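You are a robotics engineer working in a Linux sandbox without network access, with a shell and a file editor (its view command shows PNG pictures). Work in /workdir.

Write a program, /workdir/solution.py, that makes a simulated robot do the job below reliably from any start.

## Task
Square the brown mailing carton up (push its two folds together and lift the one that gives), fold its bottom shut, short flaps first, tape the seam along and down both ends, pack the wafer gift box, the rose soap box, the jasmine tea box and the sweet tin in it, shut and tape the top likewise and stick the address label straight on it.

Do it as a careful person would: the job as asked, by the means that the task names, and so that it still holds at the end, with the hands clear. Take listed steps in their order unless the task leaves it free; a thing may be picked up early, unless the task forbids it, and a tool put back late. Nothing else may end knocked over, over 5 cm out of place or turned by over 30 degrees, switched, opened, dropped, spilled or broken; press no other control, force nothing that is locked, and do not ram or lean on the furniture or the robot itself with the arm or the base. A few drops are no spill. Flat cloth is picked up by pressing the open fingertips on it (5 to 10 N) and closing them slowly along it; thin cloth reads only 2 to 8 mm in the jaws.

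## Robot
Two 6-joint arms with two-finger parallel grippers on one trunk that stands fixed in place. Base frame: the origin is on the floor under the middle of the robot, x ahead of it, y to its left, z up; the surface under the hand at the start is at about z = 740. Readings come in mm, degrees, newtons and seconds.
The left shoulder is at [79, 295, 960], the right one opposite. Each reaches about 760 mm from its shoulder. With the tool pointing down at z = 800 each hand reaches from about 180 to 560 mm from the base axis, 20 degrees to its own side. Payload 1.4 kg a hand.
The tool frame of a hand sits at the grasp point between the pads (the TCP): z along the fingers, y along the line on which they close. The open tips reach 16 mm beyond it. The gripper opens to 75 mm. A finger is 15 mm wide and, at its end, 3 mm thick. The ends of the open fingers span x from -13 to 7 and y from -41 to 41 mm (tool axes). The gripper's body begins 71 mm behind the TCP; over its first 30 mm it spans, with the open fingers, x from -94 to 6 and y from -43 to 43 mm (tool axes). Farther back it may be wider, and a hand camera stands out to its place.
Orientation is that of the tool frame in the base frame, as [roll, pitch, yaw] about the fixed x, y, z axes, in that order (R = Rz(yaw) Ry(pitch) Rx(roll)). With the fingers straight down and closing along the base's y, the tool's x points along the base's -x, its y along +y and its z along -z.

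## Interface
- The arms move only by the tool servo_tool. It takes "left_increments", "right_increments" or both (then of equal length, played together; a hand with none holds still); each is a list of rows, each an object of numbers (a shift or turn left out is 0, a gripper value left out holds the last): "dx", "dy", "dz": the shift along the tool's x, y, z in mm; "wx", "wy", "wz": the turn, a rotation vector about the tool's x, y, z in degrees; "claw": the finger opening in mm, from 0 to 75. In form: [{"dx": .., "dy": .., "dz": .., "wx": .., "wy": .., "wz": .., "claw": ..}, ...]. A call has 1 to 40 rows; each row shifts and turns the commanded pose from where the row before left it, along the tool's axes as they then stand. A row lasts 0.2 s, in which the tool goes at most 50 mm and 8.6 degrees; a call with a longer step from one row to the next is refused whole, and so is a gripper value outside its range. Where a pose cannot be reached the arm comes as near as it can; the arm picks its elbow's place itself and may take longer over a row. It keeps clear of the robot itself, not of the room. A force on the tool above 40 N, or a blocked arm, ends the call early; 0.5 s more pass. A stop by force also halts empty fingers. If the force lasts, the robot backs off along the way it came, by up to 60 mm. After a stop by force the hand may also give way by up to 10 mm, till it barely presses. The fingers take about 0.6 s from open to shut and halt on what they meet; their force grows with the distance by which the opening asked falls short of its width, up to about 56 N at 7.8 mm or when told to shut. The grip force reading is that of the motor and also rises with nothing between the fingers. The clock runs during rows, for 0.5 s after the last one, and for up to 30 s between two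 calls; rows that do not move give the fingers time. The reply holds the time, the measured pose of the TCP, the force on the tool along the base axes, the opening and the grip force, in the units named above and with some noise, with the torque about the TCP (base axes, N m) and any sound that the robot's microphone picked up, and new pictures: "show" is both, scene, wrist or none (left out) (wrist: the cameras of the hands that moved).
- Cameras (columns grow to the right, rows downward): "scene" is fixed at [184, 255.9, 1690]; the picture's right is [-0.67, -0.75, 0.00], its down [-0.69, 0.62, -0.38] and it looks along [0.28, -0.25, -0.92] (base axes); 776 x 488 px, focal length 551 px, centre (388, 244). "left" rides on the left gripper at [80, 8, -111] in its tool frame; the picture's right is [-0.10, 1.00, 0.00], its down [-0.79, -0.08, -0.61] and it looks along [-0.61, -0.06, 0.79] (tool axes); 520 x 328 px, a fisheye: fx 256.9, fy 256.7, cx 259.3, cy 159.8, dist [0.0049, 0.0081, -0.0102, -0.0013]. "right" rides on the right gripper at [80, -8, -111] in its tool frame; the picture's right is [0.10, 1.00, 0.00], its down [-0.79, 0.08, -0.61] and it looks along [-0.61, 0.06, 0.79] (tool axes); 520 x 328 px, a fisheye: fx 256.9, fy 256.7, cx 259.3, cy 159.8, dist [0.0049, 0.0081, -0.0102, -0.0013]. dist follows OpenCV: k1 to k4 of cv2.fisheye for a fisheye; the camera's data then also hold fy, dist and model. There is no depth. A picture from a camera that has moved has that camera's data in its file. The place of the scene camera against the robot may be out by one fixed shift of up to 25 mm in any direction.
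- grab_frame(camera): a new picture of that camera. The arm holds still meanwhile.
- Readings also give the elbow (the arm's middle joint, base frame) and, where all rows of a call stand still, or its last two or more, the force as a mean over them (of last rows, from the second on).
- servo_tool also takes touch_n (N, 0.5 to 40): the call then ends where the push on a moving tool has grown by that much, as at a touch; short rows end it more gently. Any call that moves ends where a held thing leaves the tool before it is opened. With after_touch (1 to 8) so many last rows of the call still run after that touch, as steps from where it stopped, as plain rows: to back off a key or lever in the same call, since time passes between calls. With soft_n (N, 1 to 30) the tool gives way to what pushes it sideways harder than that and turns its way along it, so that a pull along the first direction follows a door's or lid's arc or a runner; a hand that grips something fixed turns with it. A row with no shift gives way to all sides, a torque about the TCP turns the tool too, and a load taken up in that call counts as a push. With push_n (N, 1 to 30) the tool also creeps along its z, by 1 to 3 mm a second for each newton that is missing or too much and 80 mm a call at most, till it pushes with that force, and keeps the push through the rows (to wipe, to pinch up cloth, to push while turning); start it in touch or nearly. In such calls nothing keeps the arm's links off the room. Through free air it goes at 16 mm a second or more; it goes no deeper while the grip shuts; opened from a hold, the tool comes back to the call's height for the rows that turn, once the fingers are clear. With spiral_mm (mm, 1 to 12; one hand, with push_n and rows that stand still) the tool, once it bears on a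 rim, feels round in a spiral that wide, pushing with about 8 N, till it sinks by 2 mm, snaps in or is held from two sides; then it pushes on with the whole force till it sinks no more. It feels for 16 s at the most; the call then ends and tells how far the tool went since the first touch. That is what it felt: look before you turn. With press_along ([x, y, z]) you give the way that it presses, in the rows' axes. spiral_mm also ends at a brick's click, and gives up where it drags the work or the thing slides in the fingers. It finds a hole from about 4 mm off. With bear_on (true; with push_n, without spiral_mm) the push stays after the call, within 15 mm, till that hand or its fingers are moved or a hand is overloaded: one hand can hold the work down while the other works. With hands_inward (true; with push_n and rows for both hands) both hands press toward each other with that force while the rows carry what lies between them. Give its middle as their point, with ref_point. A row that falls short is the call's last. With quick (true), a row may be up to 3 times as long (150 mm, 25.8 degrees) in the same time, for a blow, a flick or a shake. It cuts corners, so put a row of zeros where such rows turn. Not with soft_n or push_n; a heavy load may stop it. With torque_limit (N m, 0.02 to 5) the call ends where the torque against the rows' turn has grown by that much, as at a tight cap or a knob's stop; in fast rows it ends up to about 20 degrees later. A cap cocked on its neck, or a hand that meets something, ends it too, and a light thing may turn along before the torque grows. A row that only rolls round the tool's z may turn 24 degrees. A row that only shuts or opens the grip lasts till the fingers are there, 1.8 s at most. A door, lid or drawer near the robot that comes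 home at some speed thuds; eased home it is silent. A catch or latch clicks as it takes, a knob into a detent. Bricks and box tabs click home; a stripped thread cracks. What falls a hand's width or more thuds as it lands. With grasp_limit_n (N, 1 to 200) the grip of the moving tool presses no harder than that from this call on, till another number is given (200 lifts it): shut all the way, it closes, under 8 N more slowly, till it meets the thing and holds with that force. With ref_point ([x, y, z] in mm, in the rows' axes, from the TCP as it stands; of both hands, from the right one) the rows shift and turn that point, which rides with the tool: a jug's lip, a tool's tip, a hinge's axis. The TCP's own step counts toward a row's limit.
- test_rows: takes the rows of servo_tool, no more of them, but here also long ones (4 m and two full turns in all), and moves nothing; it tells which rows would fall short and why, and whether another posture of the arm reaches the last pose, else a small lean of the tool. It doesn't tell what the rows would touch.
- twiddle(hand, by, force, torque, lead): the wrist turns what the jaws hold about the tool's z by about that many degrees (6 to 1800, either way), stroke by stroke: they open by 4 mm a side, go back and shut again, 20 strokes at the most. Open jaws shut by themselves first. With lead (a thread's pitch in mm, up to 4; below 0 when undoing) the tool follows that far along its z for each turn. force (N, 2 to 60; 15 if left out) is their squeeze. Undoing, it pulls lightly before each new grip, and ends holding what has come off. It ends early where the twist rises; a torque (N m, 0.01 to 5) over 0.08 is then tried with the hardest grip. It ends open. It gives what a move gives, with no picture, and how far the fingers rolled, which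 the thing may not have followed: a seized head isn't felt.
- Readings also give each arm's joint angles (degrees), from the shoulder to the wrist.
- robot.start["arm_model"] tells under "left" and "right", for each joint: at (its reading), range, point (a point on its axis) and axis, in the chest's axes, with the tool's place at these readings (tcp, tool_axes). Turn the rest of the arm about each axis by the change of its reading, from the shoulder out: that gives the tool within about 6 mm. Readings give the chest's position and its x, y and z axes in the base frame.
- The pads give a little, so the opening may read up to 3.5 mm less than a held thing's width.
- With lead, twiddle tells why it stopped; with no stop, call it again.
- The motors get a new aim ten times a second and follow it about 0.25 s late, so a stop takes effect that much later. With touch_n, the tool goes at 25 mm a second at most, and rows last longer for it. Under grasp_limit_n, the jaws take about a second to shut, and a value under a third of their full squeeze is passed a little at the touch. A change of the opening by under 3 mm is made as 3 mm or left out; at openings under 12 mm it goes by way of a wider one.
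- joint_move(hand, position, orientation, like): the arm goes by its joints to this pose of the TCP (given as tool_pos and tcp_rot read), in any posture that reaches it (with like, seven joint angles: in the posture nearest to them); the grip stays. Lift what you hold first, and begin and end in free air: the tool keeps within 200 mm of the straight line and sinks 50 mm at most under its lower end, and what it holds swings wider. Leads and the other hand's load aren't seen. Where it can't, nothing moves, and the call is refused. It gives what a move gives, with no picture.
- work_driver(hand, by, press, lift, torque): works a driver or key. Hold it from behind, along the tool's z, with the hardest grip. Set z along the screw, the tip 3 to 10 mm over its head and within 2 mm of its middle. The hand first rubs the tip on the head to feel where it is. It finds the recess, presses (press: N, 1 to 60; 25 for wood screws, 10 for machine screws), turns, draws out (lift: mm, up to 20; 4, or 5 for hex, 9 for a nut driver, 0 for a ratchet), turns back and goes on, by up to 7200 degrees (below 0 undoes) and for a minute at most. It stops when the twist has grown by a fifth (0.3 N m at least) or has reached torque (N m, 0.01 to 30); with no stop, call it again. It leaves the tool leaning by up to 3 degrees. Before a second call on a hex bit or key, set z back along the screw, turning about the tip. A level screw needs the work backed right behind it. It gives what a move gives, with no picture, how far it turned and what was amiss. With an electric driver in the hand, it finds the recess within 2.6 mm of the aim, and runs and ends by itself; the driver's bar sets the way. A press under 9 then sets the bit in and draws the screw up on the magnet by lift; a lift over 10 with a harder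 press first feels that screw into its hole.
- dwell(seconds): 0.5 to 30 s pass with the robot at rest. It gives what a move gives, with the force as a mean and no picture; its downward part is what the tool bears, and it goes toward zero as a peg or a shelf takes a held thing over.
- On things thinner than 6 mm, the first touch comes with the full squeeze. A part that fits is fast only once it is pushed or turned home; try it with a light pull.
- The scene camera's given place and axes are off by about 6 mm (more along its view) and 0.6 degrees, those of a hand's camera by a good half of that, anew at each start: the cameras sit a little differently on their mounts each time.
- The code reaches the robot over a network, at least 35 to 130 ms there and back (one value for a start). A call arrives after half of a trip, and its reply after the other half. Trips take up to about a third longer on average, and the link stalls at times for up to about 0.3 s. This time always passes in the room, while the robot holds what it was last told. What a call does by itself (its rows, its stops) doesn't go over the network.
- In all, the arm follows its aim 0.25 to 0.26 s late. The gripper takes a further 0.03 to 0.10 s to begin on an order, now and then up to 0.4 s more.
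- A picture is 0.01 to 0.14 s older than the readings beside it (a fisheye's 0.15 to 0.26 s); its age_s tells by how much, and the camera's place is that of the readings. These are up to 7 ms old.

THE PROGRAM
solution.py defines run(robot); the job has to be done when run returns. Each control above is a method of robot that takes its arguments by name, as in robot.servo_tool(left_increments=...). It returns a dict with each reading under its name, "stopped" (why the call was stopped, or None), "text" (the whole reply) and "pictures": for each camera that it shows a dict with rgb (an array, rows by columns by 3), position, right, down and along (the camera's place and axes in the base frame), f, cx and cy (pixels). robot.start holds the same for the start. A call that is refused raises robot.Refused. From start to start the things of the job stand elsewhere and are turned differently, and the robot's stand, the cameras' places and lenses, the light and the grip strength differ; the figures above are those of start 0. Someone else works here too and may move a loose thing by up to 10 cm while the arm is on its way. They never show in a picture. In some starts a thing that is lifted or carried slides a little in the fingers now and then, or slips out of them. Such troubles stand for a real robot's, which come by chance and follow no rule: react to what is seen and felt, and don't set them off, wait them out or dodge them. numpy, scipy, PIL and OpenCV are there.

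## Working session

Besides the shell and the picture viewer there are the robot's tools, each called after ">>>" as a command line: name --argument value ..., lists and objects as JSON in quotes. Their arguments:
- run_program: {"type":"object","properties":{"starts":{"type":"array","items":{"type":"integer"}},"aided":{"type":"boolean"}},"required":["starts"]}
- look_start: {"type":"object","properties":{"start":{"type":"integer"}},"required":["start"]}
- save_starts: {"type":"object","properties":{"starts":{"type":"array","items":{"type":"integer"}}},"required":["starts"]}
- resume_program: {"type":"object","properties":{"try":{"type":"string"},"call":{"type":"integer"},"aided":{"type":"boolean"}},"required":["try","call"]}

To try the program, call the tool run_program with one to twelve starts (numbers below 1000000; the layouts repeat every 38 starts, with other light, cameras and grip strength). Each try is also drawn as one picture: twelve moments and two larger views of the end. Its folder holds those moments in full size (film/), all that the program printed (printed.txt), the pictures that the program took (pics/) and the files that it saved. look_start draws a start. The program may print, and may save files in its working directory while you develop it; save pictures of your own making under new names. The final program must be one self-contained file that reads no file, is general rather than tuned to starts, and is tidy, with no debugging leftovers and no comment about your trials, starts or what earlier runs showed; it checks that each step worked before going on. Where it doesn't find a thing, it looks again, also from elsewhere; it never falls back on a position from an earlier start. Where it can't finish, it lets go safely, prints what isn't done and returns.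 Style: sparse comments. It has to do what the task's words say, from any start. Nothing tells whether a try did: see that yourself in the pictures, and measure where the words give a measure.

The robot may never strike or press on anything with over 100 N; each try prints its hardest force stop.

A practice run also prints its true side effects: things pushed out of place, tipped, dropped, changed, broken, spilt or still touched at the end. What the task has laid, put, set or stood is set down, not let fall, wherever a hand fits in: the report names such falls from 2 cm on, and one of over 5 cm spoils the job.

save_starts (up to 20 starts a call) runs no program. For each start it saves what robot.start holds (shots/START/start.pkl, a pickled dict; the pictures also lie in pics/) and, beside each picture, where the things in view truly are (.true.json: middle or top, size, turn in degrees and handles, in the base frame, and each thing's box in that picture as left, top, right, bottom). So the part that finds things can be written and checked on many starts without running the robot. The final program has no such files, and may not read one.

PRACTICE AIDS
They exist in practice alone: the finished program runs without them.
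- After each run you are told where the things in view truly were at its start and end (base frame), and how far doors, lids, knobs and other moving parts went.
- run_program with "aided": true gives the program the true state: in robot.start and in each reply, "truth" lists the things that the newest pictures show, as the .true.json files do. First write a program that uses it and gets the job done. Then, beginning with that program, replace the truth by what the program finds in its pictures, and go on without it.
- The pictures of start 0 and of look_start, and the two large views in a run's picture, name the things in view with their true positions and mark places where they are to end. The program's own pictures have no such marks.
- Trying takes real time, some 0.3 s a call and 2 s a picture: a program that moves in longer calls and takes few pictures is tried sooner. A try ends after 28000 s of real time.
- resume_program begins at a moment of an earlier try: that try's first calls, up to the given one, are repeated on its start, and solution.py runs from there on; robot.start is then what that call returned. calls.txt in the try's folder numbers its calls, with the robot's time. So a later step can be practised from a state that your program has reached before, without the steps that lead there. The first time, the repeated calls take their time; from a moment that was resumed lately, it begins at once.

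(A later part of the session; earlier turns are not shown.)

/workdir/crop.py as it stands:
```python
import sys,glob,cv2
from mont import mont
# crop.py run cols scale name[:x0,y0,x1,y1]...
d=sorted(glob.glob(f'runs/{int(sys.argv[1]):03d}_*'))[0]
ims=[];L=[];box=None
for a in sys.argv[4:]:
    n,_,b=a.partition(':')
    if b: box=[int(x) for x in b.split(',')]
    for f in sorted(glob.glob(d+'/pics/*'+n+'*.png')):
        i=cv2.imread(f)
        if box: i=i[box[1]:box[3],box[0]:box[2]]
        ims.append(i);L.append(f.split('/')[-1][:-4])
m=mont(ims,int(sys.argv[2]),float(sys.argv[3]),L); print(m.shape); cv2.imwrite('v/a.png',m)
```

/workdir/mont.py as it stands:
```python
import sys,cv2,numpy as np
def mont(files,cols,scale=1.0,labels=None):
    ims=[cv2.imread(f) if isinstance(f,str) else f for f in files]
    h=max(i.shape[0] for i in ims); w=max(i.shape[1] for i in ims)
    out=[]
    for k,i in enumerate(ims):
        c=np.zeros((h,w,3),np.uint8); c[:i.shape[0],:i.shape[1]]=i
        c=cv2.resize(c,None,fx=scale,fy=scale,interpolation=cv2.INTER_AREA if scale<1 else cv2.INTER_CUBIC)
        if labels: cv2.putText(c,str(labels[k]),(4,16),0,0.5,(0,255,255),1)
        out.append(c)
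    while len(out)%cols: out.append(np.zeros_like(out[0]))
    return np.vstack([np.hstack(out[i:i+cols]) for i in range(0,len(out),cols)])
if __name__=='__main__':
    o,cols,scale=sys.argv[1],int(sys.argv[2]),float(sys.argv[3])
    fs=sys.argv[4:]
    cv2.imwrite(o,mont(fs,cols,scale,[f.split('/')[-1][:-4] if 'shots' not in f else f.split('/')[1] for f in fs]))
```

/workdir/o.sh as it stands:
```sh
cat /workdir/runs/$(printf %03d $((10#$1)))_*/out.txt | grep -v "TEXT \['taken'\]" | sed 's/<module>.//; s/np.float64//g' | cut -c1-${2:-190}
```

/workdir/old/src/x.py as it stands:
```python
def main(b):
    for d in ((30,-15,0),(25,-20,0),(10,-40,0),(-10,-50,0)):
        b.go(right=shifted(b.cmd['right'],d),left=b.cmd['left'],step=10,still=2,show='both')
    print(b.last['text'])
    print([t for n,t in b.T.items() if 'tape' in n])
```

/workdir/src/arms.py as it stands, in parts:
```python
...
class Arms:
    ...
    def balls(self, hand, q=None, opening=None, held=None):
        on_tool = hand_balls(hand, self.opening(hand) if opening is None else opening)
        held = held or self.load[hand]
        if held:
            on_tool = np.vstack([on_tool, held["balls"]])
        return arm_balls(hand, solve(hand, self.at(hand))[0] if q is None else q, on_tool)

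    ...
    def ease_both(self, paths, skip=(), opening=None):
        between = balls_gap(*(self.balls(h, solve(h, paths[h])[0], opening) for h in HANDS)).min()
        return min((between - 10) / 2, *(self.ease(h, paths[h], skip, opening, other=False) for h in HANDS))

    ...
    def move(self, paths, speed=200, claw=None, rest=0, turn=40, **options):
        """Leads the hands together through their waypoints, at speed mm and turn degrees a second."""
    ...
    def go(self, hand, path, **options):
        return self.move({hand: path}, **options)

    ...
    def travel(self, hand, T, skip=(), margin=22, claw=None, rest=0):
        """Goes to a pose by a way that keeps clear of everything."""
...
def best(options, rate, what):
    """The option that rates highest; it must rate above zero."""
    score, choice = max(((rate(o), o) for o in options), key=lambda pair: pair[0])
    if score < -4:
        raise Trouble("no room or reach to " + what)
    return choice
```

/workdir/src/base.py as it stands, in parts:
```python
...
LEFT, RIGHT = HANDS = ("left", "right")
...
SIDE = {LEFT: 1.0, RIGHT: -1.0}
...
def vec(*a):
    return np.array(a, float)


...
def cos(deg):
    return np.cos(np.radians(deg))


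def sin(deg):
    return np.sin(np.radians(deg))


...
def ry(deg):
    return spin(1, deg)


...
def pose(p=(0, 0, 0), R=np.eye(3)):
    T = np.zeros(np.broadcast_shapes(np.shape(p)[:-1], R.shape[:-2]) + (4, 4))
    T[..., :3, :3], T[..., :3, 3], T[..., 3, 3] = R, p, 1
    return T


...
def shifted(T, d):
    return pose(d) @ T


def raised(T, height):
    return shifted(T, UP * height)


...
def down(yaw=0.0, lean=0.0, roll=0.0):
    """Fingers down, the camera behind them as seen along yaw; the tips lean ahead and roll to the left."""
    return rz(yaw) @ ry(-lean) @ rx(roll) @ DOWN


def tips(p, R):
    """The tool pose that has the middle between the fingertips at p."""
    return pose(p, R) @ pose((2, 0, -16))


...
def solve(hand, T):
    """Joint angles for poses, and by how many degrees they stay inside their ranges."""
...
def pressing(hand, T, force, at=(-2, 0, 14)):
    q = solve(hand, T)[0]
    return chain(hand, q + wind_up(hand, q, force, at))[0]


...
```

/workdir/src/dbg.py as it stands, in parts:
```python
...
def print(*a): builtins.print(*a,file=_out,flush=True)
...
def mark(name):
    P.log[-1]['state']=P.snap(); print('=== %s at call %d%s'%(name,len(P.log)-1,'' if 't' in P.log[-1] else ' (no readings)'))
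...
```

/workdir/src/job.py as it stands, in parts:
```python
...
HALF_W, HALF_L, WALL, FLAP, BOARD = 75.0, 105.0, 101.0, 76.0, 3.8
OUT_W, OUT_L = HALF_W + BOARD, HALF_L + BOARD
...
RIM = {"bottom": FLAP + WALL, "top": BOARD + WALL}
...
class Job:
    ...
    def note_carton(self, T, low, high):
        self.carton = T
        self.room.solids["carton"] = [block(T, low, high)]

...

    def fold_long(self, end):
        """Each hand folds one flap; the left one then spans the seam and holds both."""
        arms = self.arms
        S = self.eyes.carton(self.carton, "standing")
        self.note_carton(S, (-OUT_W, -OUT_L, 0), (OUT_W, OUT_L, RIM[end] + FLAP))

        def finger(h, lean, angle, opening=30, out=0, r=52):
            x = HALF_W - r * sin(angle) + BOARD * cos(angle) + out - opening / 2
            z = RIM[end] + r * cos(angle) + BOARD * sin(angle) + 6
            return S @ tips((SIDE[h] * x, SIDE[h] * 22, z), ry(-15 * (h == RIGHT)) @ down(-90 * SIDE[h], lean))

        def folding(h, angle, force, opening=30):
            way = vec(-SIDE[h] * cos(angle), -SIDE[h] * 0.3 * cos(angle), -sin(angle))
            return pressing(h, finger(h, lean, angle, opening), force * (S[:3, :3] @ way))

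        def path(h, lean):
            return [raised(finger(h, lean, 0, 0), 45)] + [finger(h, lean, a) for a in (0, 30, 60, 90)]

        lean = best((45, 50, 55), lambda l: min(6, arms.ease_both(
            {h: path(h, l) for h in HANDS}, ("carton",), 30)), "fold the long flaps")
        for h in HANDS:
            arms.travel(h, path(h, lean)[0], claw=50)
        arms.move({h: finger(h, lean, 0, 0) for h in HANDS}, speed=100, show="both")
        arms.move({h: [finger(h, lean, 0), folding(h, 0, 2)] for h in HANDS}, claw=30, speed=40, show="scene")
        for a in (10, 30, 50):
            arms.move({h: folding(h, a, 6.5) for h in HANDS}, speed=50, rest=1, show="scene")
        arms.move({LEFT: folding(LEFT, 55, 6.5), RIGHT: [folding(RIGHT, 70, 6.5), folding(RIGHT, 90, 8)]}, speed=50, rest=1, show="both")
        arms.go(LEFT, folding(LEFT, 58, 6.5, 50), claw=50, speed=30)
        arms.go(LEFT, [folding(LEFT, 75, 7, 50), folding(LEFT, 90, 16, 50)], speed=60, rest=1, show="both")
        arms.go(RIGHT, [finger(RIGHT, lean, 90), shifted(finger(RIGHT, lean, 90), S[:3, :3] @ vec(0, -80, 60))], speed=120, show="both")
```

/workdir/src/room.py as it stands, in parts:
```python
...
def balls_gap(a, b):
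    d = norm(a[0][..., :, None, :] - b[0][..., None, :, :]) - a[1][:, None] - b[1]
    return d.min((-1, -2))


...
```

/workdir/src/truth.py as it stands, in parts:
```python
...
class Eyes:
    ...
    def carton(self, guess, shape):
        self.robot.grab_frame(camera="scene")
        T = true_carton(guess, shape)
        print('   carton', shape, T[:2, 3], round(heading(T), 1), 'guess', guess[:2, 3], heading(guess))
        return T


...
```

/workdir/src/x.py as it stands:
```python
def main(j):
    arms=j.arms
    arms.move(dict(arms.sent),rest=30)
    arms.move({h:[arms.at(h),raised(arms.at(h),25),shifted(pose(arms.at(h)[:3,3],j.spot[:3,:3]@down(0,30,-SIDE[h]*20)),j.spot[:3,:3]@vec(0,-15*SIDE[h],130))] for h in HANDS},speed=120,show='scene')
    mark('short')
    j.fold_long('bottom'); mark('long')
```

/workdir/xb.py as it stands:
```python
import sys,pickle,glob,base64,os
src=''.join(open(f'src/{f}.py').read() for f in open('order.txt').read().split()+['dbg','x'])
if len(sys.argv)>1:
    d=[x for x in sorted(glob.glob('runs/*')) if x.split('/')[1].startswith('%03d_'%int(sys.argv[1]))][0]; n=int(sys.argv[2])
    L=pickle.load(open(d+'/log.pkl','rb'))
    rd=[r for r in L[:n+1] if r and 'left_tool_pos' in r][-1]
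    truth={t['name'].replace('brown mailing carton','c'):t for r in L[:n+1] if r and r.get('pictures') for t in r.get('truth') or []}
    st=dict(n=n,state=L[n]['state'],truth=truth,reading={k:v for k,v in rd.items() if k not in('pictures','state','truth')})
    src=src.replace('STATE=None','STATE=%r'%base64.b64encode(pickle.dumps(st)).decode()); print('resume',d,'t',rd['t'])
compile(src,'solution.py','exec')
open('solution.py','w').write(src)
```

```bash
cd /workdir && ./o.sh 34 170; ls runs/034*/pics | grep png | tr '\n' ' '; python3 crop.py 34 3 1.1 scene:290,130,590,400
```

```text
    T bw=92 fbf=-1 ftf=3 lbf=148 ltf=1 lw=87 rbf=147 rtf=0 rw=87 c [335 -81 866] -73.0 90; c inside [408 -58 911] -73.0 ;
#41 _run_code/l t 84.6 [360  -6 902] e [ 22 -36  32] F [ 1.6 -4.8  7.7] op 29.1
#41 _run_code/r t 84.6 [ 393 -138  896] e [-2 18 14] F [-1.1  3.7  4.5] op 29.1
#42 _run_code/l t 87.4 [ 366  -19 1028] e [ 1  1 -4] F [-1.1  1.6 -1.7] op 29.7
#42 _run_code/r t 87.4 [ 389 -125 1024] e [-1 -2 -3] F [ 1.7 -1.   0.8] op 29.7
    T bbf=-9 bw=92 fbf=-1 lbf=88 ltf=1 lw=88 rbf=88 rtf=0 rw=88 c [336 -81 866] -73.0 90; c inside [409 -59 911] -73.0 ;
=== short at call 42
    T bbf=-9 bw=92 fbf=-1 lbf=88 ltf=1 lw=88 rbf=88 rtf=0 rw=88 c [336 -81 866] -73.0 90; c inside [409 -59 911] -73.0 ;
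   carton standing [410. -61.] 16.8 guess [427.9 -65.9] 22.131149863368947
   best fold the long flaps 6.0 50 (3, 0.0s)
      ease left 36: spare 39 at 0 [-28  27  69  43 122  32]; robot 72 at [ 0 33]; other 999
      ease right 21: spare 21 at 0 [ 15   0 101  65  39 -92]; robot 76 at [ 4 33]; other 999
#44 fold_long/travel l t 90.5 [ 474   -6 1030] e [-2 -2  1] F [ 2.8 -0.4  0.4] op 49.6
#45 fold_long/travel r t 93.6 [ 344 -118 1030] e [1 0 2] F [0.1 1.5 1.6] op 49.6
#46 fold_long l t 94.9 [476  -6 982] e [ 0 -1 -2] F [ 0.8 -0.7  0.8] op 49.6
#46 fold_long r t 94.9 [ 344 -119  984] e [ 1 -1  1] F [-0.1  0.7  1. ] op 49.6
    T bbf=-9 btf=0 bw=92 fbf=-1 ftf=1 lbf=88 lw=88 rbf=88 rw=88 c [336 -81 866] -73.0 90; c inside [409 -59 911] -73.0 ;
#47 fold_long l t 96.3 [460  -8 982] e [12  8 -1] F [3.2 0.3 1.4] op 29.7
#47 fold_long r t 96.3 [ 358 -115  983] e [-9 -5 -5] F [-4.  -0.8 -1.3] op 29.7
    T bbf=-5 btf=0 bw=92 fbf=3 ftf=1 lbf=88 lw=87 rbf=88 rw=87 c [335 -82 866] -72.0 90; c inside [408 -58 911] -72.0 ;
#48 fold_long l t 98.2 [447 -13 981] e [36 15  7] F [7.2 3.4 2.1] op 30.0
#48 fold_long r t 98.2 [ 367 -113  983] e [-29 -10 -13] F [-6.9 -3.4  0.1] op 30.0
    T bbf=13 btf=0 bw=92 fbf=11 lbf=88 ltf=1 lw=87 rbf=88 rw=87 c [336 -83 866] -71.0 90; c inside [409 -58 911] -71.0 ;
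#49 fold_long l t 99.7 [444 -14 980] e [50 10 23] F [5.7 2.9 3.8] op 30.2
#49 fold_long r t 99.7 [ 376 -110  979] e [-30  -7   0] F [-6.7 -3.8  5.6] op 30.0
    T bbf=16 btf=1 bw=92 fbf=22 lbf=88 ltf=1 lw=87 rbf=88 rw=87 c [336 -83 866] -71.0 90; c inside [409 -58 911] -71.0 ;
#50 fold_long l t 101.2 [440 -15 978] e [57  3 42] F [6.2 3.2 6.7] op 30.2
#50 fold_long r t 101.2 [ 390 -105  967] e [-20   0  10] F [-4.5 -1.9  6.8] op 30.0
    T bbf=17 btf=0 bw=92 fbf=47 ftf=1 lbf=88 lw=87 rbf=88 rw=87 c [335 -83 866] -71.0 90; c inside [408 -58 911] -71.0 ;
#51 fold_long l t 103.4 [418 -18 963] e [37 -1 32] F [2.9 1.6 2.8] op 29.7
#51 fold_long r t 103.4 [ 403 -103  934] e [ 7 12 31] F [-1.  -1.3  9.2] op 29.4
    T bbf=5 btf=-2 bw=92 fbf=90 lbf=90 lw=87 rbf=90 rtf=0 rw=87 c [309 -99 865] -65.0 90; c inside [379 -67 911] -65.0 ;
#52 fold_long l t 104.5 [410 -21 964] e [38 -3 36] F [2.2 2.6 7.6] op 50.1
#53 fold_long l t 107.1 [407 -20 952] e [ 64 -49 102] F [ 0.1  0.7 22.8] op 49.8
    T bbf=11 btf=1 bw=92 fbf=90 lbf=90 lw=87 rbf=90 rtf=0 rw=87 c [314 -97 866] -65.0 90; c inside [383 -65 911] -65.0 ;
#54 fold_long r t 109.4 [ 432 -174  996] e [-2  1  1] F [-4.1  0.7 -1.5] op 29.7
    T bbf=12 btf=2 bw=92 fbf=51 lbf=90 ltf=1 lw=87 rbf=89 rw=87 c [316 -96 866] -65.0 90; c inside [386 -64 911] -65.0 ;
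=== long at call 54
=== end at call 54
056_scene.png 059_scene.png 060_scene.png 064_left.png 064_right.png 064_scene.png 065_scene.png 066_scene.png 067_scene.png 068_scene.png 069_left.png 069_right.png 069_scene.png 071_left.png 071_scene.png 072_right.png 072_scene.png (1188, 990, 3)
```

View /workdir/v/a.png

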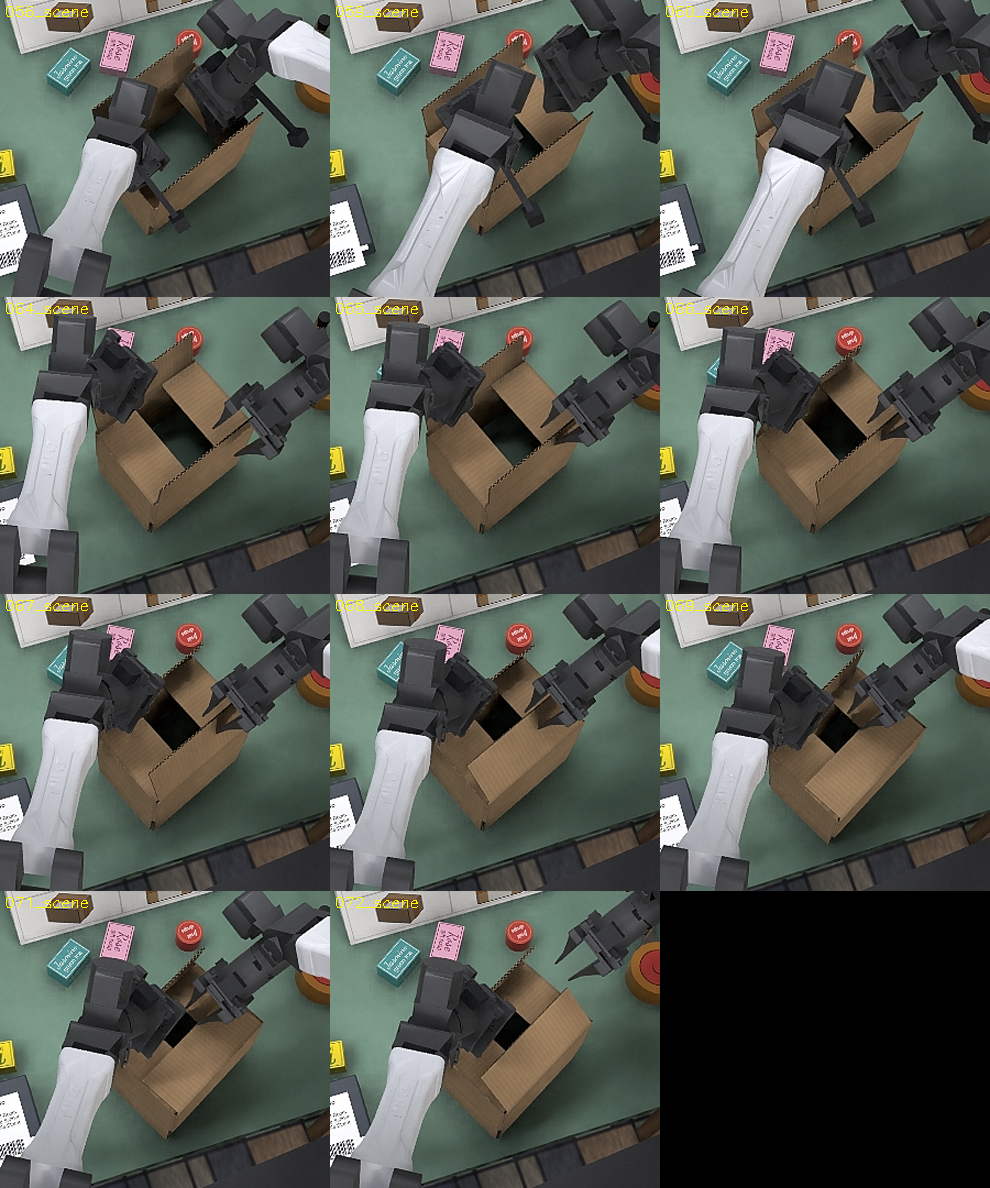

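```bash
cd /workdir && python3 crop.py 34 2 1 064_left 064_right 069_left 069_right 071_left; ls runs/034*/film
```

```text
(984, 1040, 3)
00_54s.png
01_67s.png
02_73s.png
03_85s.png
04_87s.png
05_94s.png
06_95s.png
07_98s.png
08_100s.png
09_103s.png
10_107s.png
11_109s.png
```

View /workdir/v/a.png

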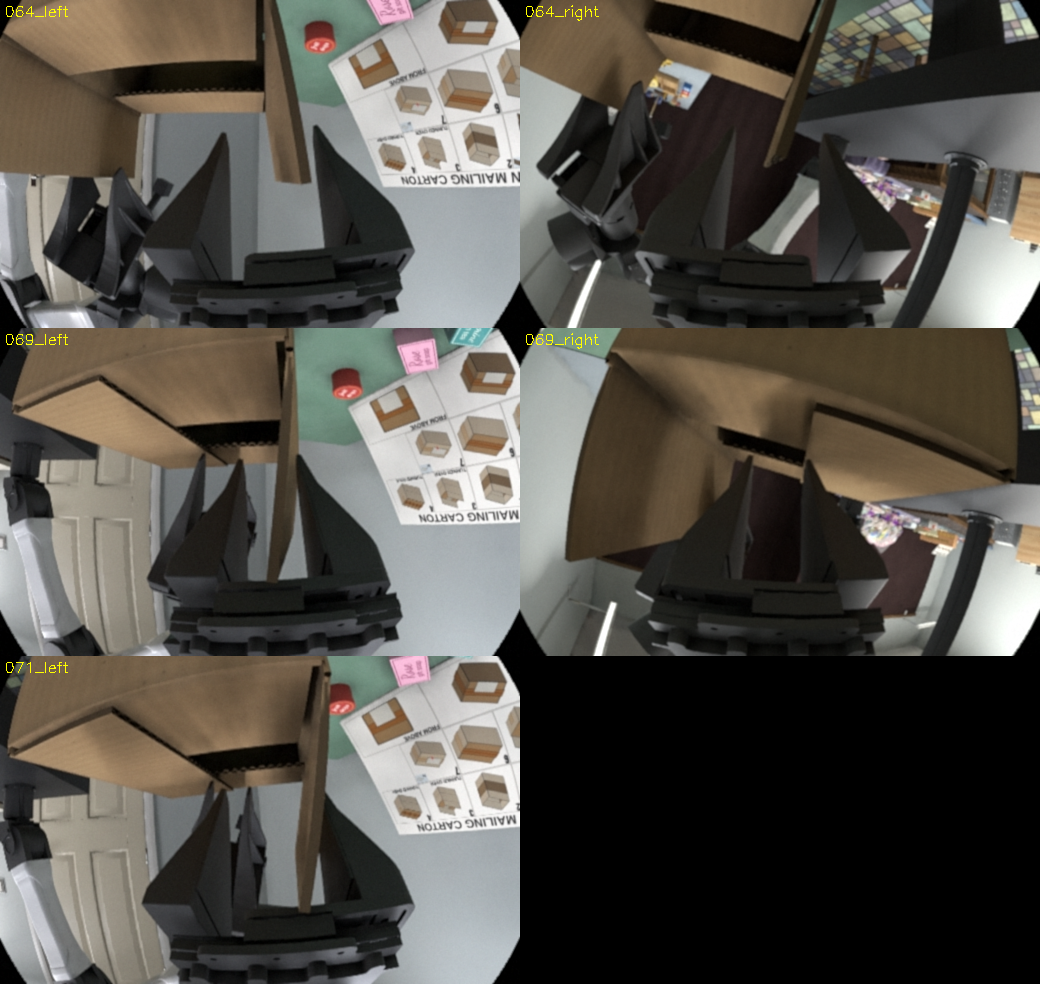

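```bash
cd /workdir
python3 - <<'E'
s=open('src/job.py').read()
i=s.index('    def fold_long')
s=s[:i]+'''    def fold_long(self, end):
        """Folds the near flap and then the far one, each against the other hand's hold."""
        arms = self.arms
        S = self.eyes.carton(self.carton, "standing")
        self.note_carton(S, (-OUT_W, -OUT_L, 0), (OUT_W, OUT_L, RIM[end] + FLAP))

        def finger(h, lean, angle, opening=30, r=54):
            x = HALF_W - r * sin(angle) + BOARD * cos(angle) - opening / 2
            z = RIM[end] + r * cos(angle) + BOARD * sin(angle) + 6 + 8 * (h == LEFT)
            return S @ tips((SIDE[h] * x, SIDE[h] * 24, z), ry(-15 * (h == RIGHT)) @ down(-90 * SIDE[h], lean))

        def pushing(h, angle, inward, downward, opening=30):
            force = vec(-SIDE[h] * inward, -SIDE[h] * 0.3 * inward, -downward)
            return pressing(h, finger(h, lean, angle, opening), S[:3, :3] @ force)

        def path(h, lean):
            return [raised(finger(h, lean, 0, BOARD), 45)] + [finger(h, lean, a) for a in (0, 30, 60, 90)]

        lean = best((45, 50, 55), lambda l: min(6, arms.ease_both(
            {h: path(h, l) for h in HANDS}, ("carton",), 30)), "fold the long flaps")
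        for h in HANDS:
            arms.travel(h, path(h, lean)[0], claw=50)
        arms.move({h: finger(h, lean, 0, BOARD) for h in HANDS}, speed=100)
        arms.move({LEFT: arms.aim[LEFT], RIGHT: finger(RIGHT, lean, 0)}, claw={LEFT: 0, RIGHT: 30}, speed=30, rest=2, show="both")
        n = 8.7
        for part in ((12, 30), (50, 70, 90)):
            arms.move({LEFT: [pushing(LEFT, 0, n * cos(a), 1, BOARD) for a in part],
                       RIGHT: [pushing(RIGHT, a, n * cos(a), n * sin(a)) for a in part]}, speed=60, show="scene")
        arms.move({LEFT: finger(LEFT, lean, 0), RIGHT: pushing(RIGHT, 90, 2, 15, 0)}, claw={LEFT: 30, RIGHT: 0}, speed=40, rest=1, show="both")
        for part in ((12,), (30,), (50,), (70, 90)):
            arms.move({LEFT: [pushing(LEFT, a, n * cos(a), n * sin(a)) for a in part],
                       RIGHT: [pushing(RIGHT, 90, 2 + n * cos(a), 15, 0) for a in part]}, speed=60, show="scene")
        arms.move(dict(arms.aim), rest=25, show="both")
        arms.move({h: [finger(h, lean, 90, 0), shifted(finger(h, lean, 35, 0), S[:3, :3] @ vec(0, 60 * SIDE[h], 40))] for h in HANDS},
                  speed=120, show="both")
'''
open('src/job.py','w').write(s)
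open('src/x.py','w').write('''def main(j):
    j.fold_long('bottom'); mark('long')
''')
E
python3 xb.py 34 42 && python3 dry.py 35
```

```text
resume runs/034_start35 t 87.4
   carton standing [427.9 -65.9] 22.1 guess [427.9 -65.9] 22.131149863368947
   best fold the long flaps 6.0 50 (3, 0.0s)
      ease left 36: spare 37 at 0 [-28  27  67  42 119  27]; robot 72 at [ 0 33]; other 999
      ease right 8: spare 8 at 0 [  11    9   89   78   38 -106]; robot 72 at [ 4 33]; other 999
=== long at call 56
=== end at call 56

['#56 dry/fold_long r t 116.6 [ 428 -177 1014] e [ 9 -2 -3] F [ 1.7 -1.   0.8] op 0.0']
```

>>> resume_program --try "034_start35" --call 42 --aided true

```text
start 35: the program ran to its end; ended at 118 s after 14 calls; force stops 0; side effects: none; picture: runs/035_start35/film.png
truly, at the start (base frame, mm): wafer gift box middle [528.0, 251.0, 757.0], turned 78.0 degrees; brown mailing carton inside top [383.0, 0.0, 818.0], turned -94.0 degrees; rose soap box middle [658.0, -63.0, 755.0], turned 145.0 degrees; jasmine tea box middle [656.0, 37.0, 759.0], turned -59.0 degrees; sweet tin middle [623.0, -199.0, 757.0], turned 97.0 degrees; address label middle [377.0, 256.0, 815.0], turned -94.0 degrees; brown mailing carton back bottom flap middle [328.0, -146.0, 751.0], turned to 0.0 degrees (shut 90.0, open 0.0); brown mailing carton back wall middle [416.0, -153.0, 751.0], turned to 178.0 degrees (shut 90.0, open 0.0); brown mailing carton front bottom flap middle [339.0, 3.0, 742.0], turned to 0.0 degrees (shut 90.0, open 0.0); brown mailing carton left bottom flap middle [345.0, 33.0, 748.0], turned to 0.0 degrees (shut 90.0, open 0.0); brown mailing carton left wall middle [430.0, 27.0, 748.0], turned to 2.0 degrees (shut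 90.0, open 0.0); label feeder middle [403.0, 254.0, 777.0], turned -94.0 degrees; brown mailing carton back top flap middle [505.0, -160.0, 751.0], turned to 0.0 degrees (shut 90.0, open 0.0); brown mailing carton front top flap middle [516.0, -10.0, 742.0], turned to 0.0 degrees (shut 90.0, open 0.0); brown mailing carton left top flap middle [515.0, 20.0, 748.0], turned to 0.0 degrees (shut 90.0, open 0.0); red tape gun middle [411.0, -414.0, 769.0], turned 6.0 degrees
truly, at the end (base frame, mm): brown mailing carton middle [293.0, -125.0, 866.0], turned -66.0 degrees; wafer gift box middle [528.0, 251.0, 757.0], turned 78.0 degrees; brown mailing carton inside top [363.0, -94.0, 911.0], turned -66.0 degrees; rose soap box middle [658.0, -63.0, 755.0], turned 145.0 degrees; jasmine tea box middle [656.0, 37.0, 759.0], turned -59.0 degrees; sweet tin middle [623.0, -199.0, 757.0], turned 97.0 degrees; address label middle [377.0, 256.0, 815.0], turned -94.0 degrees; brown mailing carton right bottom flap middle [393.0, -159.0, 914.0], turned to 88.4 degrees (shut 90.0, open 0.0); brown mailing carton front bottom flap middle [316.0, -115.0, 946.0], turned to 41.9 degrees (shut 90.0, open 0.0); brown mailing carton back bottom flap middle [444.0, -65.0, 954.0], turned to -13.0 degrees (shut 90.0, open 0.0); brown mailing carton right wall middle [407.0, -195.0, 866.0], turned to 87.7 degrees (shut 90.0, open 0.0); brown mailing carton left bottom flap middle [336.0, -34.0, 914.0], turned to 88.4 degrees (shut 90.0, open 0.0); brown mailing carton left wall middle [322.0, 1.0, 866.0], turned to 87.7 degrees (shut 90.0, open 0.0); brown mailing carton back wall middle [436.0, -69.0, 866.0], turned to 92.3 degrees (shut 90.0, open 0.0); brown mailing carton right top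 flap middle [407.0, -195.0, 782.0], turned to -0.0 degrees (shut 90.0, open 0.0); brown mailing carton left top flap middle [322.0, 0.0, 782.0], turned to 1.2 degrees (shut 90.0, open 0.0)
truly, parts that move: brown mailing carton back bottom flap turns from 90 (shut) to 0 (open) degrees: 0 at the start, -14.3 to 0 on the way, -13 at the end; brown mailing carton back wall turns from 90 (shut) to 0 (open) degrees: 178 at the start, 92 to 178 on the way, 92.3 at the end; brown mailing carton front bottom flap turns from 90 (shut) to 0 (open) degrees: 0 at the start, -1.4 to 90.3 on the way, 41.9 at the end; brown mailing carton left bottom flap turns from 90 (shut) to 0 (open) degrees: 0 at the start, 0 to 148.2 on the way, 88.4 at the end; brown mailing carton left wall turns from 90 (shut) to 0 (open) degrees: 2 at the start, 2 to 88 on the way, 87.7 at the end; brown mailing carton back top flap turns from 90 (shut) to 0 (open) degrees: 0 at the start, -3.7 to 0.8 on the way, -3.7 at the end; brown mailing carton front top flap turns from 90 (shut) to 0 (open) degrees: 0 at the start, 0 to 3.6 on the way, 0.1 at the end; brown mailing carton left top flap turns from 90 (shut) to 0 (open) degrees: 0 at the start, 0 to 1.2 on the way, 1.2 at the end
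```

```bash
cd /workdir && ./o.sh 35 170; ls runs/035*/pics | grep png | tr '\n' ' '
```

```text
    T bbf=-9 bw=92 fbf=-1 ftf=1 lbf=88 ltf=1 lw=88 rbf=88 rtf=0 rw=88 c [336 -81 866] -73.0 90;
    T bbf=-9 bw=92 fbf=-1 ftf=1 lbf=88 ltf=1 lw=88 rbf=88 rtf=0 rw=88 c [336 -81 866] -73.0 90;
   carton standing [410.  -60.7] 16.8 guess [427.9 -65.9] 22.131149863368947
   best fold the long flaps 6.0 50 (3, 0.0s)
      ease left 36: spare 37 at 0 [-28  27  67  45 122  32]; robot 72 at [ 0 33]; other 999
      ease right 21: spare 21 at 0 [ 15   0 100  66  39 -92]; robot 76 at [ 4 33]; other 999
#44 fold_long/travel l t 90.5 [ 473   -3 1040] e [ 0 -1  2] F [-5.5  2.  -2.7] op 49.6
#45 fold_long/travel r t 93.9 [ 344 -119 1031] e [-1  1  1] F [3.  0.2 1.2] op 49.6
#46 fold_long l t 95.1 [474  -4 990] e [ 1 -1 -3] F [ 1.9 -1.6  1.2] op 49.6
#46 fold_long r t 95.1 [ 345 -120  987] e [ 0 -1  2] F [-0.1  0.   0.8] op 49.6
#47 fold_long l t 96.8 [473  -4 991] e [ 0 -2 -3] F [ 1.3 -0.2  0. ] op 2.5
#47 fold_long r t 96.8 [ 354 -118  985] e [-4 -2  0] F [-2.2 -0.2 -0.5] op 29.7
    T bbf=-5 btf=0 bw=92 fbf=0 ftf=0 lbf=88 lw=87 rbf=88 rw=87 c [333 -86 867] -71.0 90; c inside [406 -61 911] -71.0 ;
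#48 fold_long l t 99.1 [468  -8 992] e [44 17  6] F [4.8 1.3 1.4] op 2.5
#48 fold_long r t 99.1 [ 383 -109  977] e [-33  -6  -4] F [-9.4 -3.7  1.5] op 30.2
    T bbf=-4 btf=0 bw=92 fbf=34 ftf=0 lbf=88 lw=87 rbf=88 rw=87 c [334 -87 866] -70.0 90; c inside [406 -61 911] -70.0 ;
#49 fold_long l t 101.5 [474  -3 990] e [ 3 -2  3] F [-3.9  1.3  0.3] op 2.5
#49 fold_long r t 101.5 [ 404 -105  934] e [ 6 13 34] F [-2.3 -2.3 10.8] op 29.4
    T bbf=-4 bw=92 fbf=90 ftf=0 lbf=90 lw=87 rbf=90 rtf=0 rw=87 c [335 -87 866] -70.0 90; c inside [407 -61 911] -70.0 ;
#50 fold_long l t 103.2 [463  -5 991] e [ 3  2 -2] F [ 1.6 -0.5 -0.2] op 29.7
#50 fold_long r t 103.2 [ 408 -106  930] e [26 27 47] F [ 0.3  0.3 12.2] op 0.0
    T bbf=-8 bw=92 fbf=90 ftf=0 lbf=90 lw=87 rbf=90 rtf=0 rw=87 c [335 -87 866] -70.0 90; c inside [407 -61 911] -70.0 ;
#51 fold_long l t 105.2 [406 -27 985] e [12  3  4] F [ 2.1 -1.7  0. ] op 29.7
#51 fold_long r t 105.2 [ 427 -115  909] e [-3  0  5] F [-2.7 -1.   1.6] op 0.0
    T bbf=-7 btf=0 bw=92 fbf=74 lbf=89 lw=87 rbf=107 rtf=0 rw=87 c [ 294 -133  866] -62.0 90; c inside [361 -96 911] -62.0 ;
#52 fold_long l t 106.5 [382 -24 962] e [4 1 1] F [ 2.5 -1.1  1.1] op 29.7
#52 fold_long r t 106.5 [ 427 -115  908] e [2 2 8] F [-1.4  1.2  1.1] op 0.0
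    T bbf=-8 btf=0 bw=92 fbf=49 lbf=89 lw=87 rbf=108 rtf=0 rw=87 c [ 288 -148  866] -56.0 90; c inside [ 351 -105  911] -56.0 ;
#53 fold_long l t 107.8 [371 -16 940] e [ 3 -1  4] F [ 1.8 -0.3  2.4] op 29.7
#53 fold_long r t 107.8 [ 417 -119  901] e [4 2 6] F [ 0.4 -0.2  1.5] op 0.0
    T bbf=-8 btf=0 bw=92 fbf=49 lbf=88 lw=87 rbf=113 rtf=0 rw=87 c [ 287 -148  866] -56.0 90; c inside [ 351 -106  911] -56.0 ;
#54 fold_long l t 109.8 [385 -14 930] e [  7 -19  37] F [-3.3  2.8 10. ] op 29.7
#54 fold_long r t 109.8 [ 391 -128  890] e [9 4 6] F [3.1 1.8 0.6] op 0.0
    T bbf=-14 btf=-3 bw=92 fbf=43 lbf=100 lw=87 rbf=112 rtf=0 rw=87 c [ 279 -154  866] -59.0 90; c inside [ 345 -115  911] -59.0 ;
#55 fold_long l t 115.7 [385 -14 930] e [  7 -18  37] F [-1.1  1.4  9. ] op 29.7
#55 fold_long r t 115.7 [ 391 -127  890] e [10  5  6] F [1.  1.  1.2] op 0.0
    T bbf=-14 btf=-3 bw=92 fbf=43 lbf=100 lw=87 rbf=112 rtf=0 rw=87 c [ 279 -154  866] -59.0 90; c inside [ 345 -115  911] -59.0 ;
#56 fold_long l t 118.0 [ 426   45 1020] e [-1 -1 -6] F [-1.4 -0.1 -0.3] op 29.4
#56 fold_long r t 118.0 [ 391 -169 1015] e [ 0 -1 -2] F [-2.   1.6 -0.3] op 0.0
    T bbf=-13 bw=92 fbf=41 lbf=88 ltf=1 lw=87 rbf=88 rtf=0 rw=87 c [ 293 -125  866] -66.0 90; c inside [363 -94 911] -66.0 ;
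=== long at call 56
=== end at call 56
060_scene.png 061_scene.png 066_left.png 066_right.png 066_scene.png 067_scene.png 068_scene.png 069_left.png 069_right.png 069_scene.png 070_scene.png 071_scene.png 072_scene.png 073_scene.png 074_left.png 074_right.png 074_scene.png 075_left.png 075_right.png 075_scene.png 
```

```bash
cd /workdir && python3 - <<'E'
s=open('src/job.py').read()
i=s.index('    def fold_long')
s=s[:i]+'''    def fold_long(self, end):
        """Folds the near flap and then the far one, each against the other hand's hold."""
        arms = self.arms
        S = self.eyes.carton(self.carton, "standing")
        self.note_carton(S, (-OUT_W, -OUT_L, 0), (OUT_W, OUT_L, RIM[end] + FLAP))

        def far(angle, opening=30, inward=0, downward=0):
            x = HALF_W - 54 * sin(angle) + BOARD * cos(angle) - opening / 2
            T = S @ tips((x, 24, RIM[end] + 54 * cos(angle) + BOARD * sin(angle) + 14), down(-90, 50))
            return pressing(LEFT, T, S[:3, :3] @ vec(-inward, -0.2 * inward, -downward))

        def near(angle, inward=0, downward=0, out=0):
            at = (-HALF_W + 48 * sin(angle) - BOARD * cos(angle) - out, -10, RIM[end] + 48 * cos(angle) + BOARD * sin(angle))
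            T = S @ tips(at, ry(-48) @ down(90, 15)) @ pose((0, 39, 0))
            return pressing(RIGHT, T, S[:3, :3] @ vec(inward, 0.2 * inward, -downward), (-2, -39, 14))

        arms.travel(LEFT, raised(far(0, BOARD), 45), claw=50)
        arms.travel(RIGHT, near(0, out=25), claw=75)
        arms.go(LEFT, far(0, BOARD), speed=100)
        arms.move({LEFT: far(0, BOARD), RIGHT: near(0)}, claw={LEFT: 0}, speed=30, rest=1, show="both")
        for part in ((12, 30), (50, 70, 90)):
            arms.move({LEFT: [far(0, BOARD, 9.5 * cos(a), 1) for a in part],
                       RIGHT: [near(a, 9.5 * cos(a), 9.5 * sin(a)) for a in part]}, speed=60, show="scene")
        arms.move({LEFT: far(0), RIGHT: near(90, 1, 14)}, claw={LEFT: 30}, speed=40, rest=1, show="both")
        for part in ((12,), (30,), (50,)):
            arms.move({LEFT: [far(a, 30, 9 * cos(a), 9 * sin(a)) for a in part],
                       RIGHT: [near(90, 9 * cos(a), 14) for a in part]}, speed=60, show="scene")
        arms.move({LEFT: far(58, 54, 9 * cos(58), 9 * sin(58)), RIGHT: near(90, 4, 14)}, claw={LEFT: 54}, speed=40, show="both")
        mark("half")
        arms.move({LEFT: [far(75, 54, 2, 9), far(90, 54, 0, 18)], RIGHT: [near(90, 1, 10), near(90, 0, 8)]}, speed=60, rest=1, show="both")
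        arms.go(RIGHT, [near(90), raised(near(90, out=60), 40)], speed=100, show="both")
'''
open('src/job.py','w').write(s)
open('src/x.py','w').write('''def main(j):
    snd=j.arms.send
    def send(*a):
        r=snd(*a); print('   gap %.0f'%balls_gap(j.arms.balls(LEFT),j.arms.balls(RIGHT)).min(),[int(solve(h,j.arms.sent[h])[1]) for h in HANDS]); return r
    j.arms.__class__.send=lambda s,*a: send(*a)
    j.fold_long('bottom'); mark('long')
''')
E
python3 xb.py 34 42 && python3 dry.py 35
```

```text
resume runs/034_start35 t 87.4
   carton standing [427.9 -65.9] 22.1 guess [427.9 -65.9] 22.131149863368947
   gap 84 [36, 36]
   gap 167 [36, 20]
   gap 157 [54, 20]
   gap 157 [54, 23]
   gap 73 [49, 26]
   gap 178 [54, 22]
   gap 176 [56, 21]
   gap 92 [51, 23]
   gap 76 [53, 22]
   gap 73 [56, 22]
   gap 59 [58, 22]
=== half at call 54
   gap 57 [58, 23]
   gap 86 [58, 21]
=== long at call 56
=== end at call 56

['#56 dry/fold_long r t 114.0 [ 318 -130  940] e [-1 -3 -2] F [ 1.7 -1.   0.8] op 75.0']
```

>>> resume_program --try "034_start35" --call 42 --aided true

```text
start 35: the program ran to its end; ended at 116 s after 14 calls; force stops 0; side effects: parcel back bottom is still touched; picture: runs/036_start35/film.png
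truly, at the start (base frame, mm): wafer gift box middle [528.0, 251.0, 757.0], turned 78.0 degrees; brown mailing carton inside top [383.0, 0.0, 818.0], turned -94.0 degrees; rose soap box middle [658.0, -63.0, 755.0], turned 145.0 degrees; jasmine tea box middle [656.0, 37.0, 759.0], turned -59.0 degrees; sweet tin middle [623.0, -199.0, 757.0], turned 97.0 degrees; address label middle [377.0, 256.0, 815.0], turned -94.0 degrees; brown mailing carton back bottom flap middle [328.0, -146.0, 751.0], turned to 0.0 degrees (shut 90.0, open 0.0); brown mailing carton back wall middle [416.0, -153.0, 751.0], turned to 178.0 degrees (shut 90.0, open 0.0); brown mailing carton front bottom flap middle [339.0, 3.0, 742.0], turned to 0.0 degrees (shut 90.0, open 0.0); brown mailing carton left bottom flap middle [345.0, 33.0, 748.0], turned to 0.0 degrees (shut 90.0, open 0.0); brown mailing carton left wall middle [430.0, 27.0, 748.0], turned to 2.0 degrees (shut 90.0, open 0.0); label feeder middle [403.0, 254.0, 777.0], turned -94.0 degrees; brown mailing carton back top flap middle [505.0, -160.0, 751.0], turned to 0.0 degrees (shut 90.0, open 0.0); brown mailing carton front top flap middle [516.0, -10.0, 742.0], turned to 0.0 degrees (shut 90.0, open 0.0); brown mailing carton left top flap middle [515.0, 20.0, 748.0], turned to 0.0 degrees (shut 90.0, open 0.0); red tape gun middle [411.0, -414.0, 769.0], turned 6.0 degrees
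truly, at the end (base frame, mm): brown mailing carton middle [373.0, -94.0, 866.0], turned -51.0 degrees; wafer gift box middle [528.0, 251.0, 757.0], turned 78.0 degrees; brown mailing carton inside top [434.0, -45.0, 909.0], turned -51.0 degrees; rose soap box middle [658.0, -63.0, 755.0], turned 145.0 degrees; jasmine tea box middle [656.0, 37.0, 759.0], turned -59.0 degrees; sweet tin middle [623.0, -199.0, 757.0], turned 97.0 degrees; address label middle [377.0, 256.0, 815.0], turned -94.0 degrees; brown mailing carton left bottom flap middle [390.0, 11.0, 911.0], turned to 90.1 degrees (shut 90.0, open 0.0); brown mailing carton back bottom flap middle [461.0, -17.0, 914.0], turned to 90.3 degrees (shut 90.0, open 0.0); brown mailing carton front bottom flap middle [377.0, -91.0, 954.0], turned to 4.3 degrees (shut 90.0, open 0.0); brown mailing carton left wall middle [365.0, 40.0, 864.0], turned to 91.6 degrees (shut 90.0, open 0.0); brown mailing carton right bottom flap middle [475.0, -97.0, 911.0], turned to 90.3 degrees (shut 90.0, open 0.0); brown mailing carton back wall middle [490.0, 6.0, 862.0], turned to 88.4 degrees (shut 90.0, open 0.0); brown mailing carton left top flap middle [364.0, 38.0, 779.0], turned to 1.2 degrees (shut 90.0, open 0.0); brown mailing carton right wall middle [499.0, -127.0, 864.0], turned to 91.6 degrees (shut 90.0, open 0.0); brown mailing carton back top flap middle [479.0, -3.0, 776.0], turned to 18.8 degrees (shut 90.0, open 0.0)
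truly, parts that move: brown mailing carton back bottom flap turns from 90 (shut) to 0 (open) degrees: 0 at the start, -9 to 90.3 on the way, 90.3 at the end; brown mailing carton back wall turns from 90 (shut) to 0 (open) degrees: 178 at the start, 88.4 to 178 on the way, 88.4 at the end; brown mailing carton front bottom flap turns from 90 (shut) to 0 (open) degrees: 0 at the start, -1.4 to 14.6 on the way, 4.3 at the end; brown mailing carton left bottom flap turns from 90 (shut) to 0 (open) degrees: 0 at the start, 0 to 148.2 on the way, 90.1 at the end; brown mailing carton left wall turns from 90 (shut) to 0 (open) degrees: 2 at the start, 2 to 91.6 on the way, 91.6 at the end; brown mailing carton back top flap turns from 90 (shut) to 0 (open) degrees: 0 at the start, 0 to 18.8 on the way, 18.8 at the end; brown mailing carton front top flap turns from 90 (shut) to 0 (open) degrees: 0 at the start, -19.9 to 3.6 on the way, -4.7 at the end; brown mailing carton left top flap turns from 90 (shut) to 0 (open) degrees: 0 at the start, 0 to 1.2 on the way, 1.2 at the end
```

```bash
cd /workdir && ./o.sh 36 170 | grep -v gap; ls runs/036*/pics | grep png | tr '\n' ' '
```

```text
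    T bbf=-9 bw=92 fbf=-1 ftf=1 lbf=88 ltf=1 lw=88 rbf=88 rtf=0 rw=88 c [336 -81 866] -73.0 90;
    T bbf=-9 bw=92 fbf=-1 ftf=1 lbf=88 ltf=1 lw=88 rbf=88 rtf=0 rw=88 c [336 -81 866] -73.0 90;
   carton standing [410.  -60.7] 16.8 guess [427.9 -65.9] 22.131149863368947
#44 fold_long/travel l t 90.5 [ 474   -4 1041] e [ 1 -1  2] F [-5.7  2.2 -3. ] op 49.6
#45 fold_long/travel r t 95.1 [ 278 -114  946] e [-1  2  0] F [0.9 1.9 0.9] op 75.0
#46 fold_long l t 96.4 [473  -4 991] e [ 1 -1 -3] F [ 5.1 -3.3  1.6] op 49.6
#47 fold_long l t 98.2 [473  -4 992] e [ 1 -1 -2] F [0.7 0.4 0.5] op 2.5
#47 fold_long r t 98.2 [ 300 -112  941] e [-3 -2 -5] F [-1.8 -0.8 -0.2] op 75.0
    T bbf=-5 btf=0 bw=92 fbf=1 ftf=0 lbf=88 lw=87 rbf=88 rw=87 c [334 -86 867] -71.0 90; c inside [407 -61 911] -71.0 ;
#48 fold_long l t 100.9 [475  -3 992] e [56 20  8] F [ 8.1  2.8 -0.1] op 2.8
#48 fold_long r t 100.9 [ 316 -105  927] e [-12  -6 -10] F [-11.4  -2.7   1.6] op 74.8
    T bbf=-2 bw=92 fbf=14 ftf=-1 lbf=88 lw=87 rbf=88 rtf=0 rw=87 c [345 -84 866] -69.0 90; c inside [417 -57 911] -69.0 ;
#49 fold_long l t 103.3 [503  12 992] e [32 13  5] F [-0.8  2.7  0. ] op 2.5
#49 fold_long r t 103.3 [344 -98 896] e [36 30 54] F [-8.1 -2.2 13.8] op 75.0
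    T bbf=1 bw=92 fbf=4 ftf=-17 lbf=88 lw=87 rbf=88 rtf=0 rw=87 c [380 -72 864] -67.0 89; c inside [450 -43 910] -67.0 ;
#50 fold_long l t 105.2 [485   5 991] e [25 11 -3] F [ 4.7  0.9 -2.3] op 30.0
#50 fold_long r t 105.2 [343 -99 890] e [57 46 68] F [-4.8 -2.1 14.4] op 75.0
    T bbf=10 bw=92 fbf=4 ftf=-19 lbf=88 lw=87 rbf=88 rtf=0 rw=87 c [382 -72 863] -67.0 89; c inside [452 -42 909] -67.0 ;
#51 fold_long l t 107.3 [428 -23 991] e [37  5 13] F [4.  2.1 2.9] op 29.7
#51 fold_long r t 107.3 [ 322 -117  855] e [ 9  4 12] F [-3.5 -1.6  3.5] op 75.0
    T bbf=43 bw=92 fbf=4 ftf=-2 lbf=88 ltf=1 lw=87 rbf=88 rw=87 c [ 365 -102  866] -58.0 89; c inside [429 -61 913] -58.0 ;
#52 fold_long l t 108.6 [405 -24 983] e [30 -2 25] F [2.7 1.  4.6] op 29.7
#52 fold_long r t 108.6 [ 310 -126  841] e [ 1 -2  1] F [-0.5  0.5  0. ] op 75.0
    T bbf=50 bw=92 fbf=4 ftf=0 lbf=88 ltf=1 lw=88 rbf=88 rw=88 c [ 355 -109  866] -52.0 90; c inside [415 -62 911] -52.0 ;
#53 fold_long l t 109.8 [389 -27 964] e [ 23 -14  30] F [ 2.4 -1.5  6.3] op 29.7
#53 fold_long r t 109.8 [ 304 -129  836] e [1 1 2] F [-1.3 -1.9  0.6] op 75.0
    T bbf=71 bw=89 fbf=4 ftf=-1 lbf=88 ltf=1 lw=90 rbf=88 rw=90 c [ 351 -111  866] -51.0 90; c inside [411 -63 911] -51.0 ;
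#54 fold_long l t 111.1 [376 -28 955] e [ 23 -17  30] F [3.2 0.  4.8] op 53.5
#54 fold_long r t 111.1 [ 297 -135  830] e [0 1 1] F [-1.1 -2.2  0. ] op 75.0
    T bbf=82 bw=88 fbf=4 ftf=-4 lbf=89 ltf=1 lw=91 rbf=89 rtf=0 rw=91 c [ 354 -110  866] -51.0 90;
=== half at call 54
#55 fold_long l t 113.6 [392 -21 938] e [ 60 -58  88] F [-0.2  0.3 16.9] op 53.5
#55 fold_long r t 113.6 [ 311 -127  844] e [-4 -4 -6] F [-0.1  0.1 -0.3] op 75.0
    T bbf=90 bw=88 fbf=4 ftf=-4 lbf=90 ltf=1 lw=91 rbf=90 rw=91 c [ 354 -109  866] -51.0 90; c inside [414 -61 911] -51.0 ;
#56 fold_long r t 115.8 [ 298 -112  943] e [3 0 1] F [-0.5  1.8 -1.9] op 75.0
    T bbf=90 btf=18 bw=88 fbf=4 lbf=90 ltf=1 lw=91 rbf=90 rw=91 c [373 -94 866] -51.0 91; c inside [434 -45 909] -51.0 ;
=== long at call 56
=== end at call 56
060_scene.png 061_scene.png 066_left.png 066_right.png 066_scene.png 067_scene.png 068_scene.png 069_left.png 069_right.png 069_scene.png 070_scene.png 071_scene.png 072_scene.png 073_left.png 073_right.png 073_scene.png 074_left.png 074_right.png 074_scene.png 075_right.png 075_scene.png 
```

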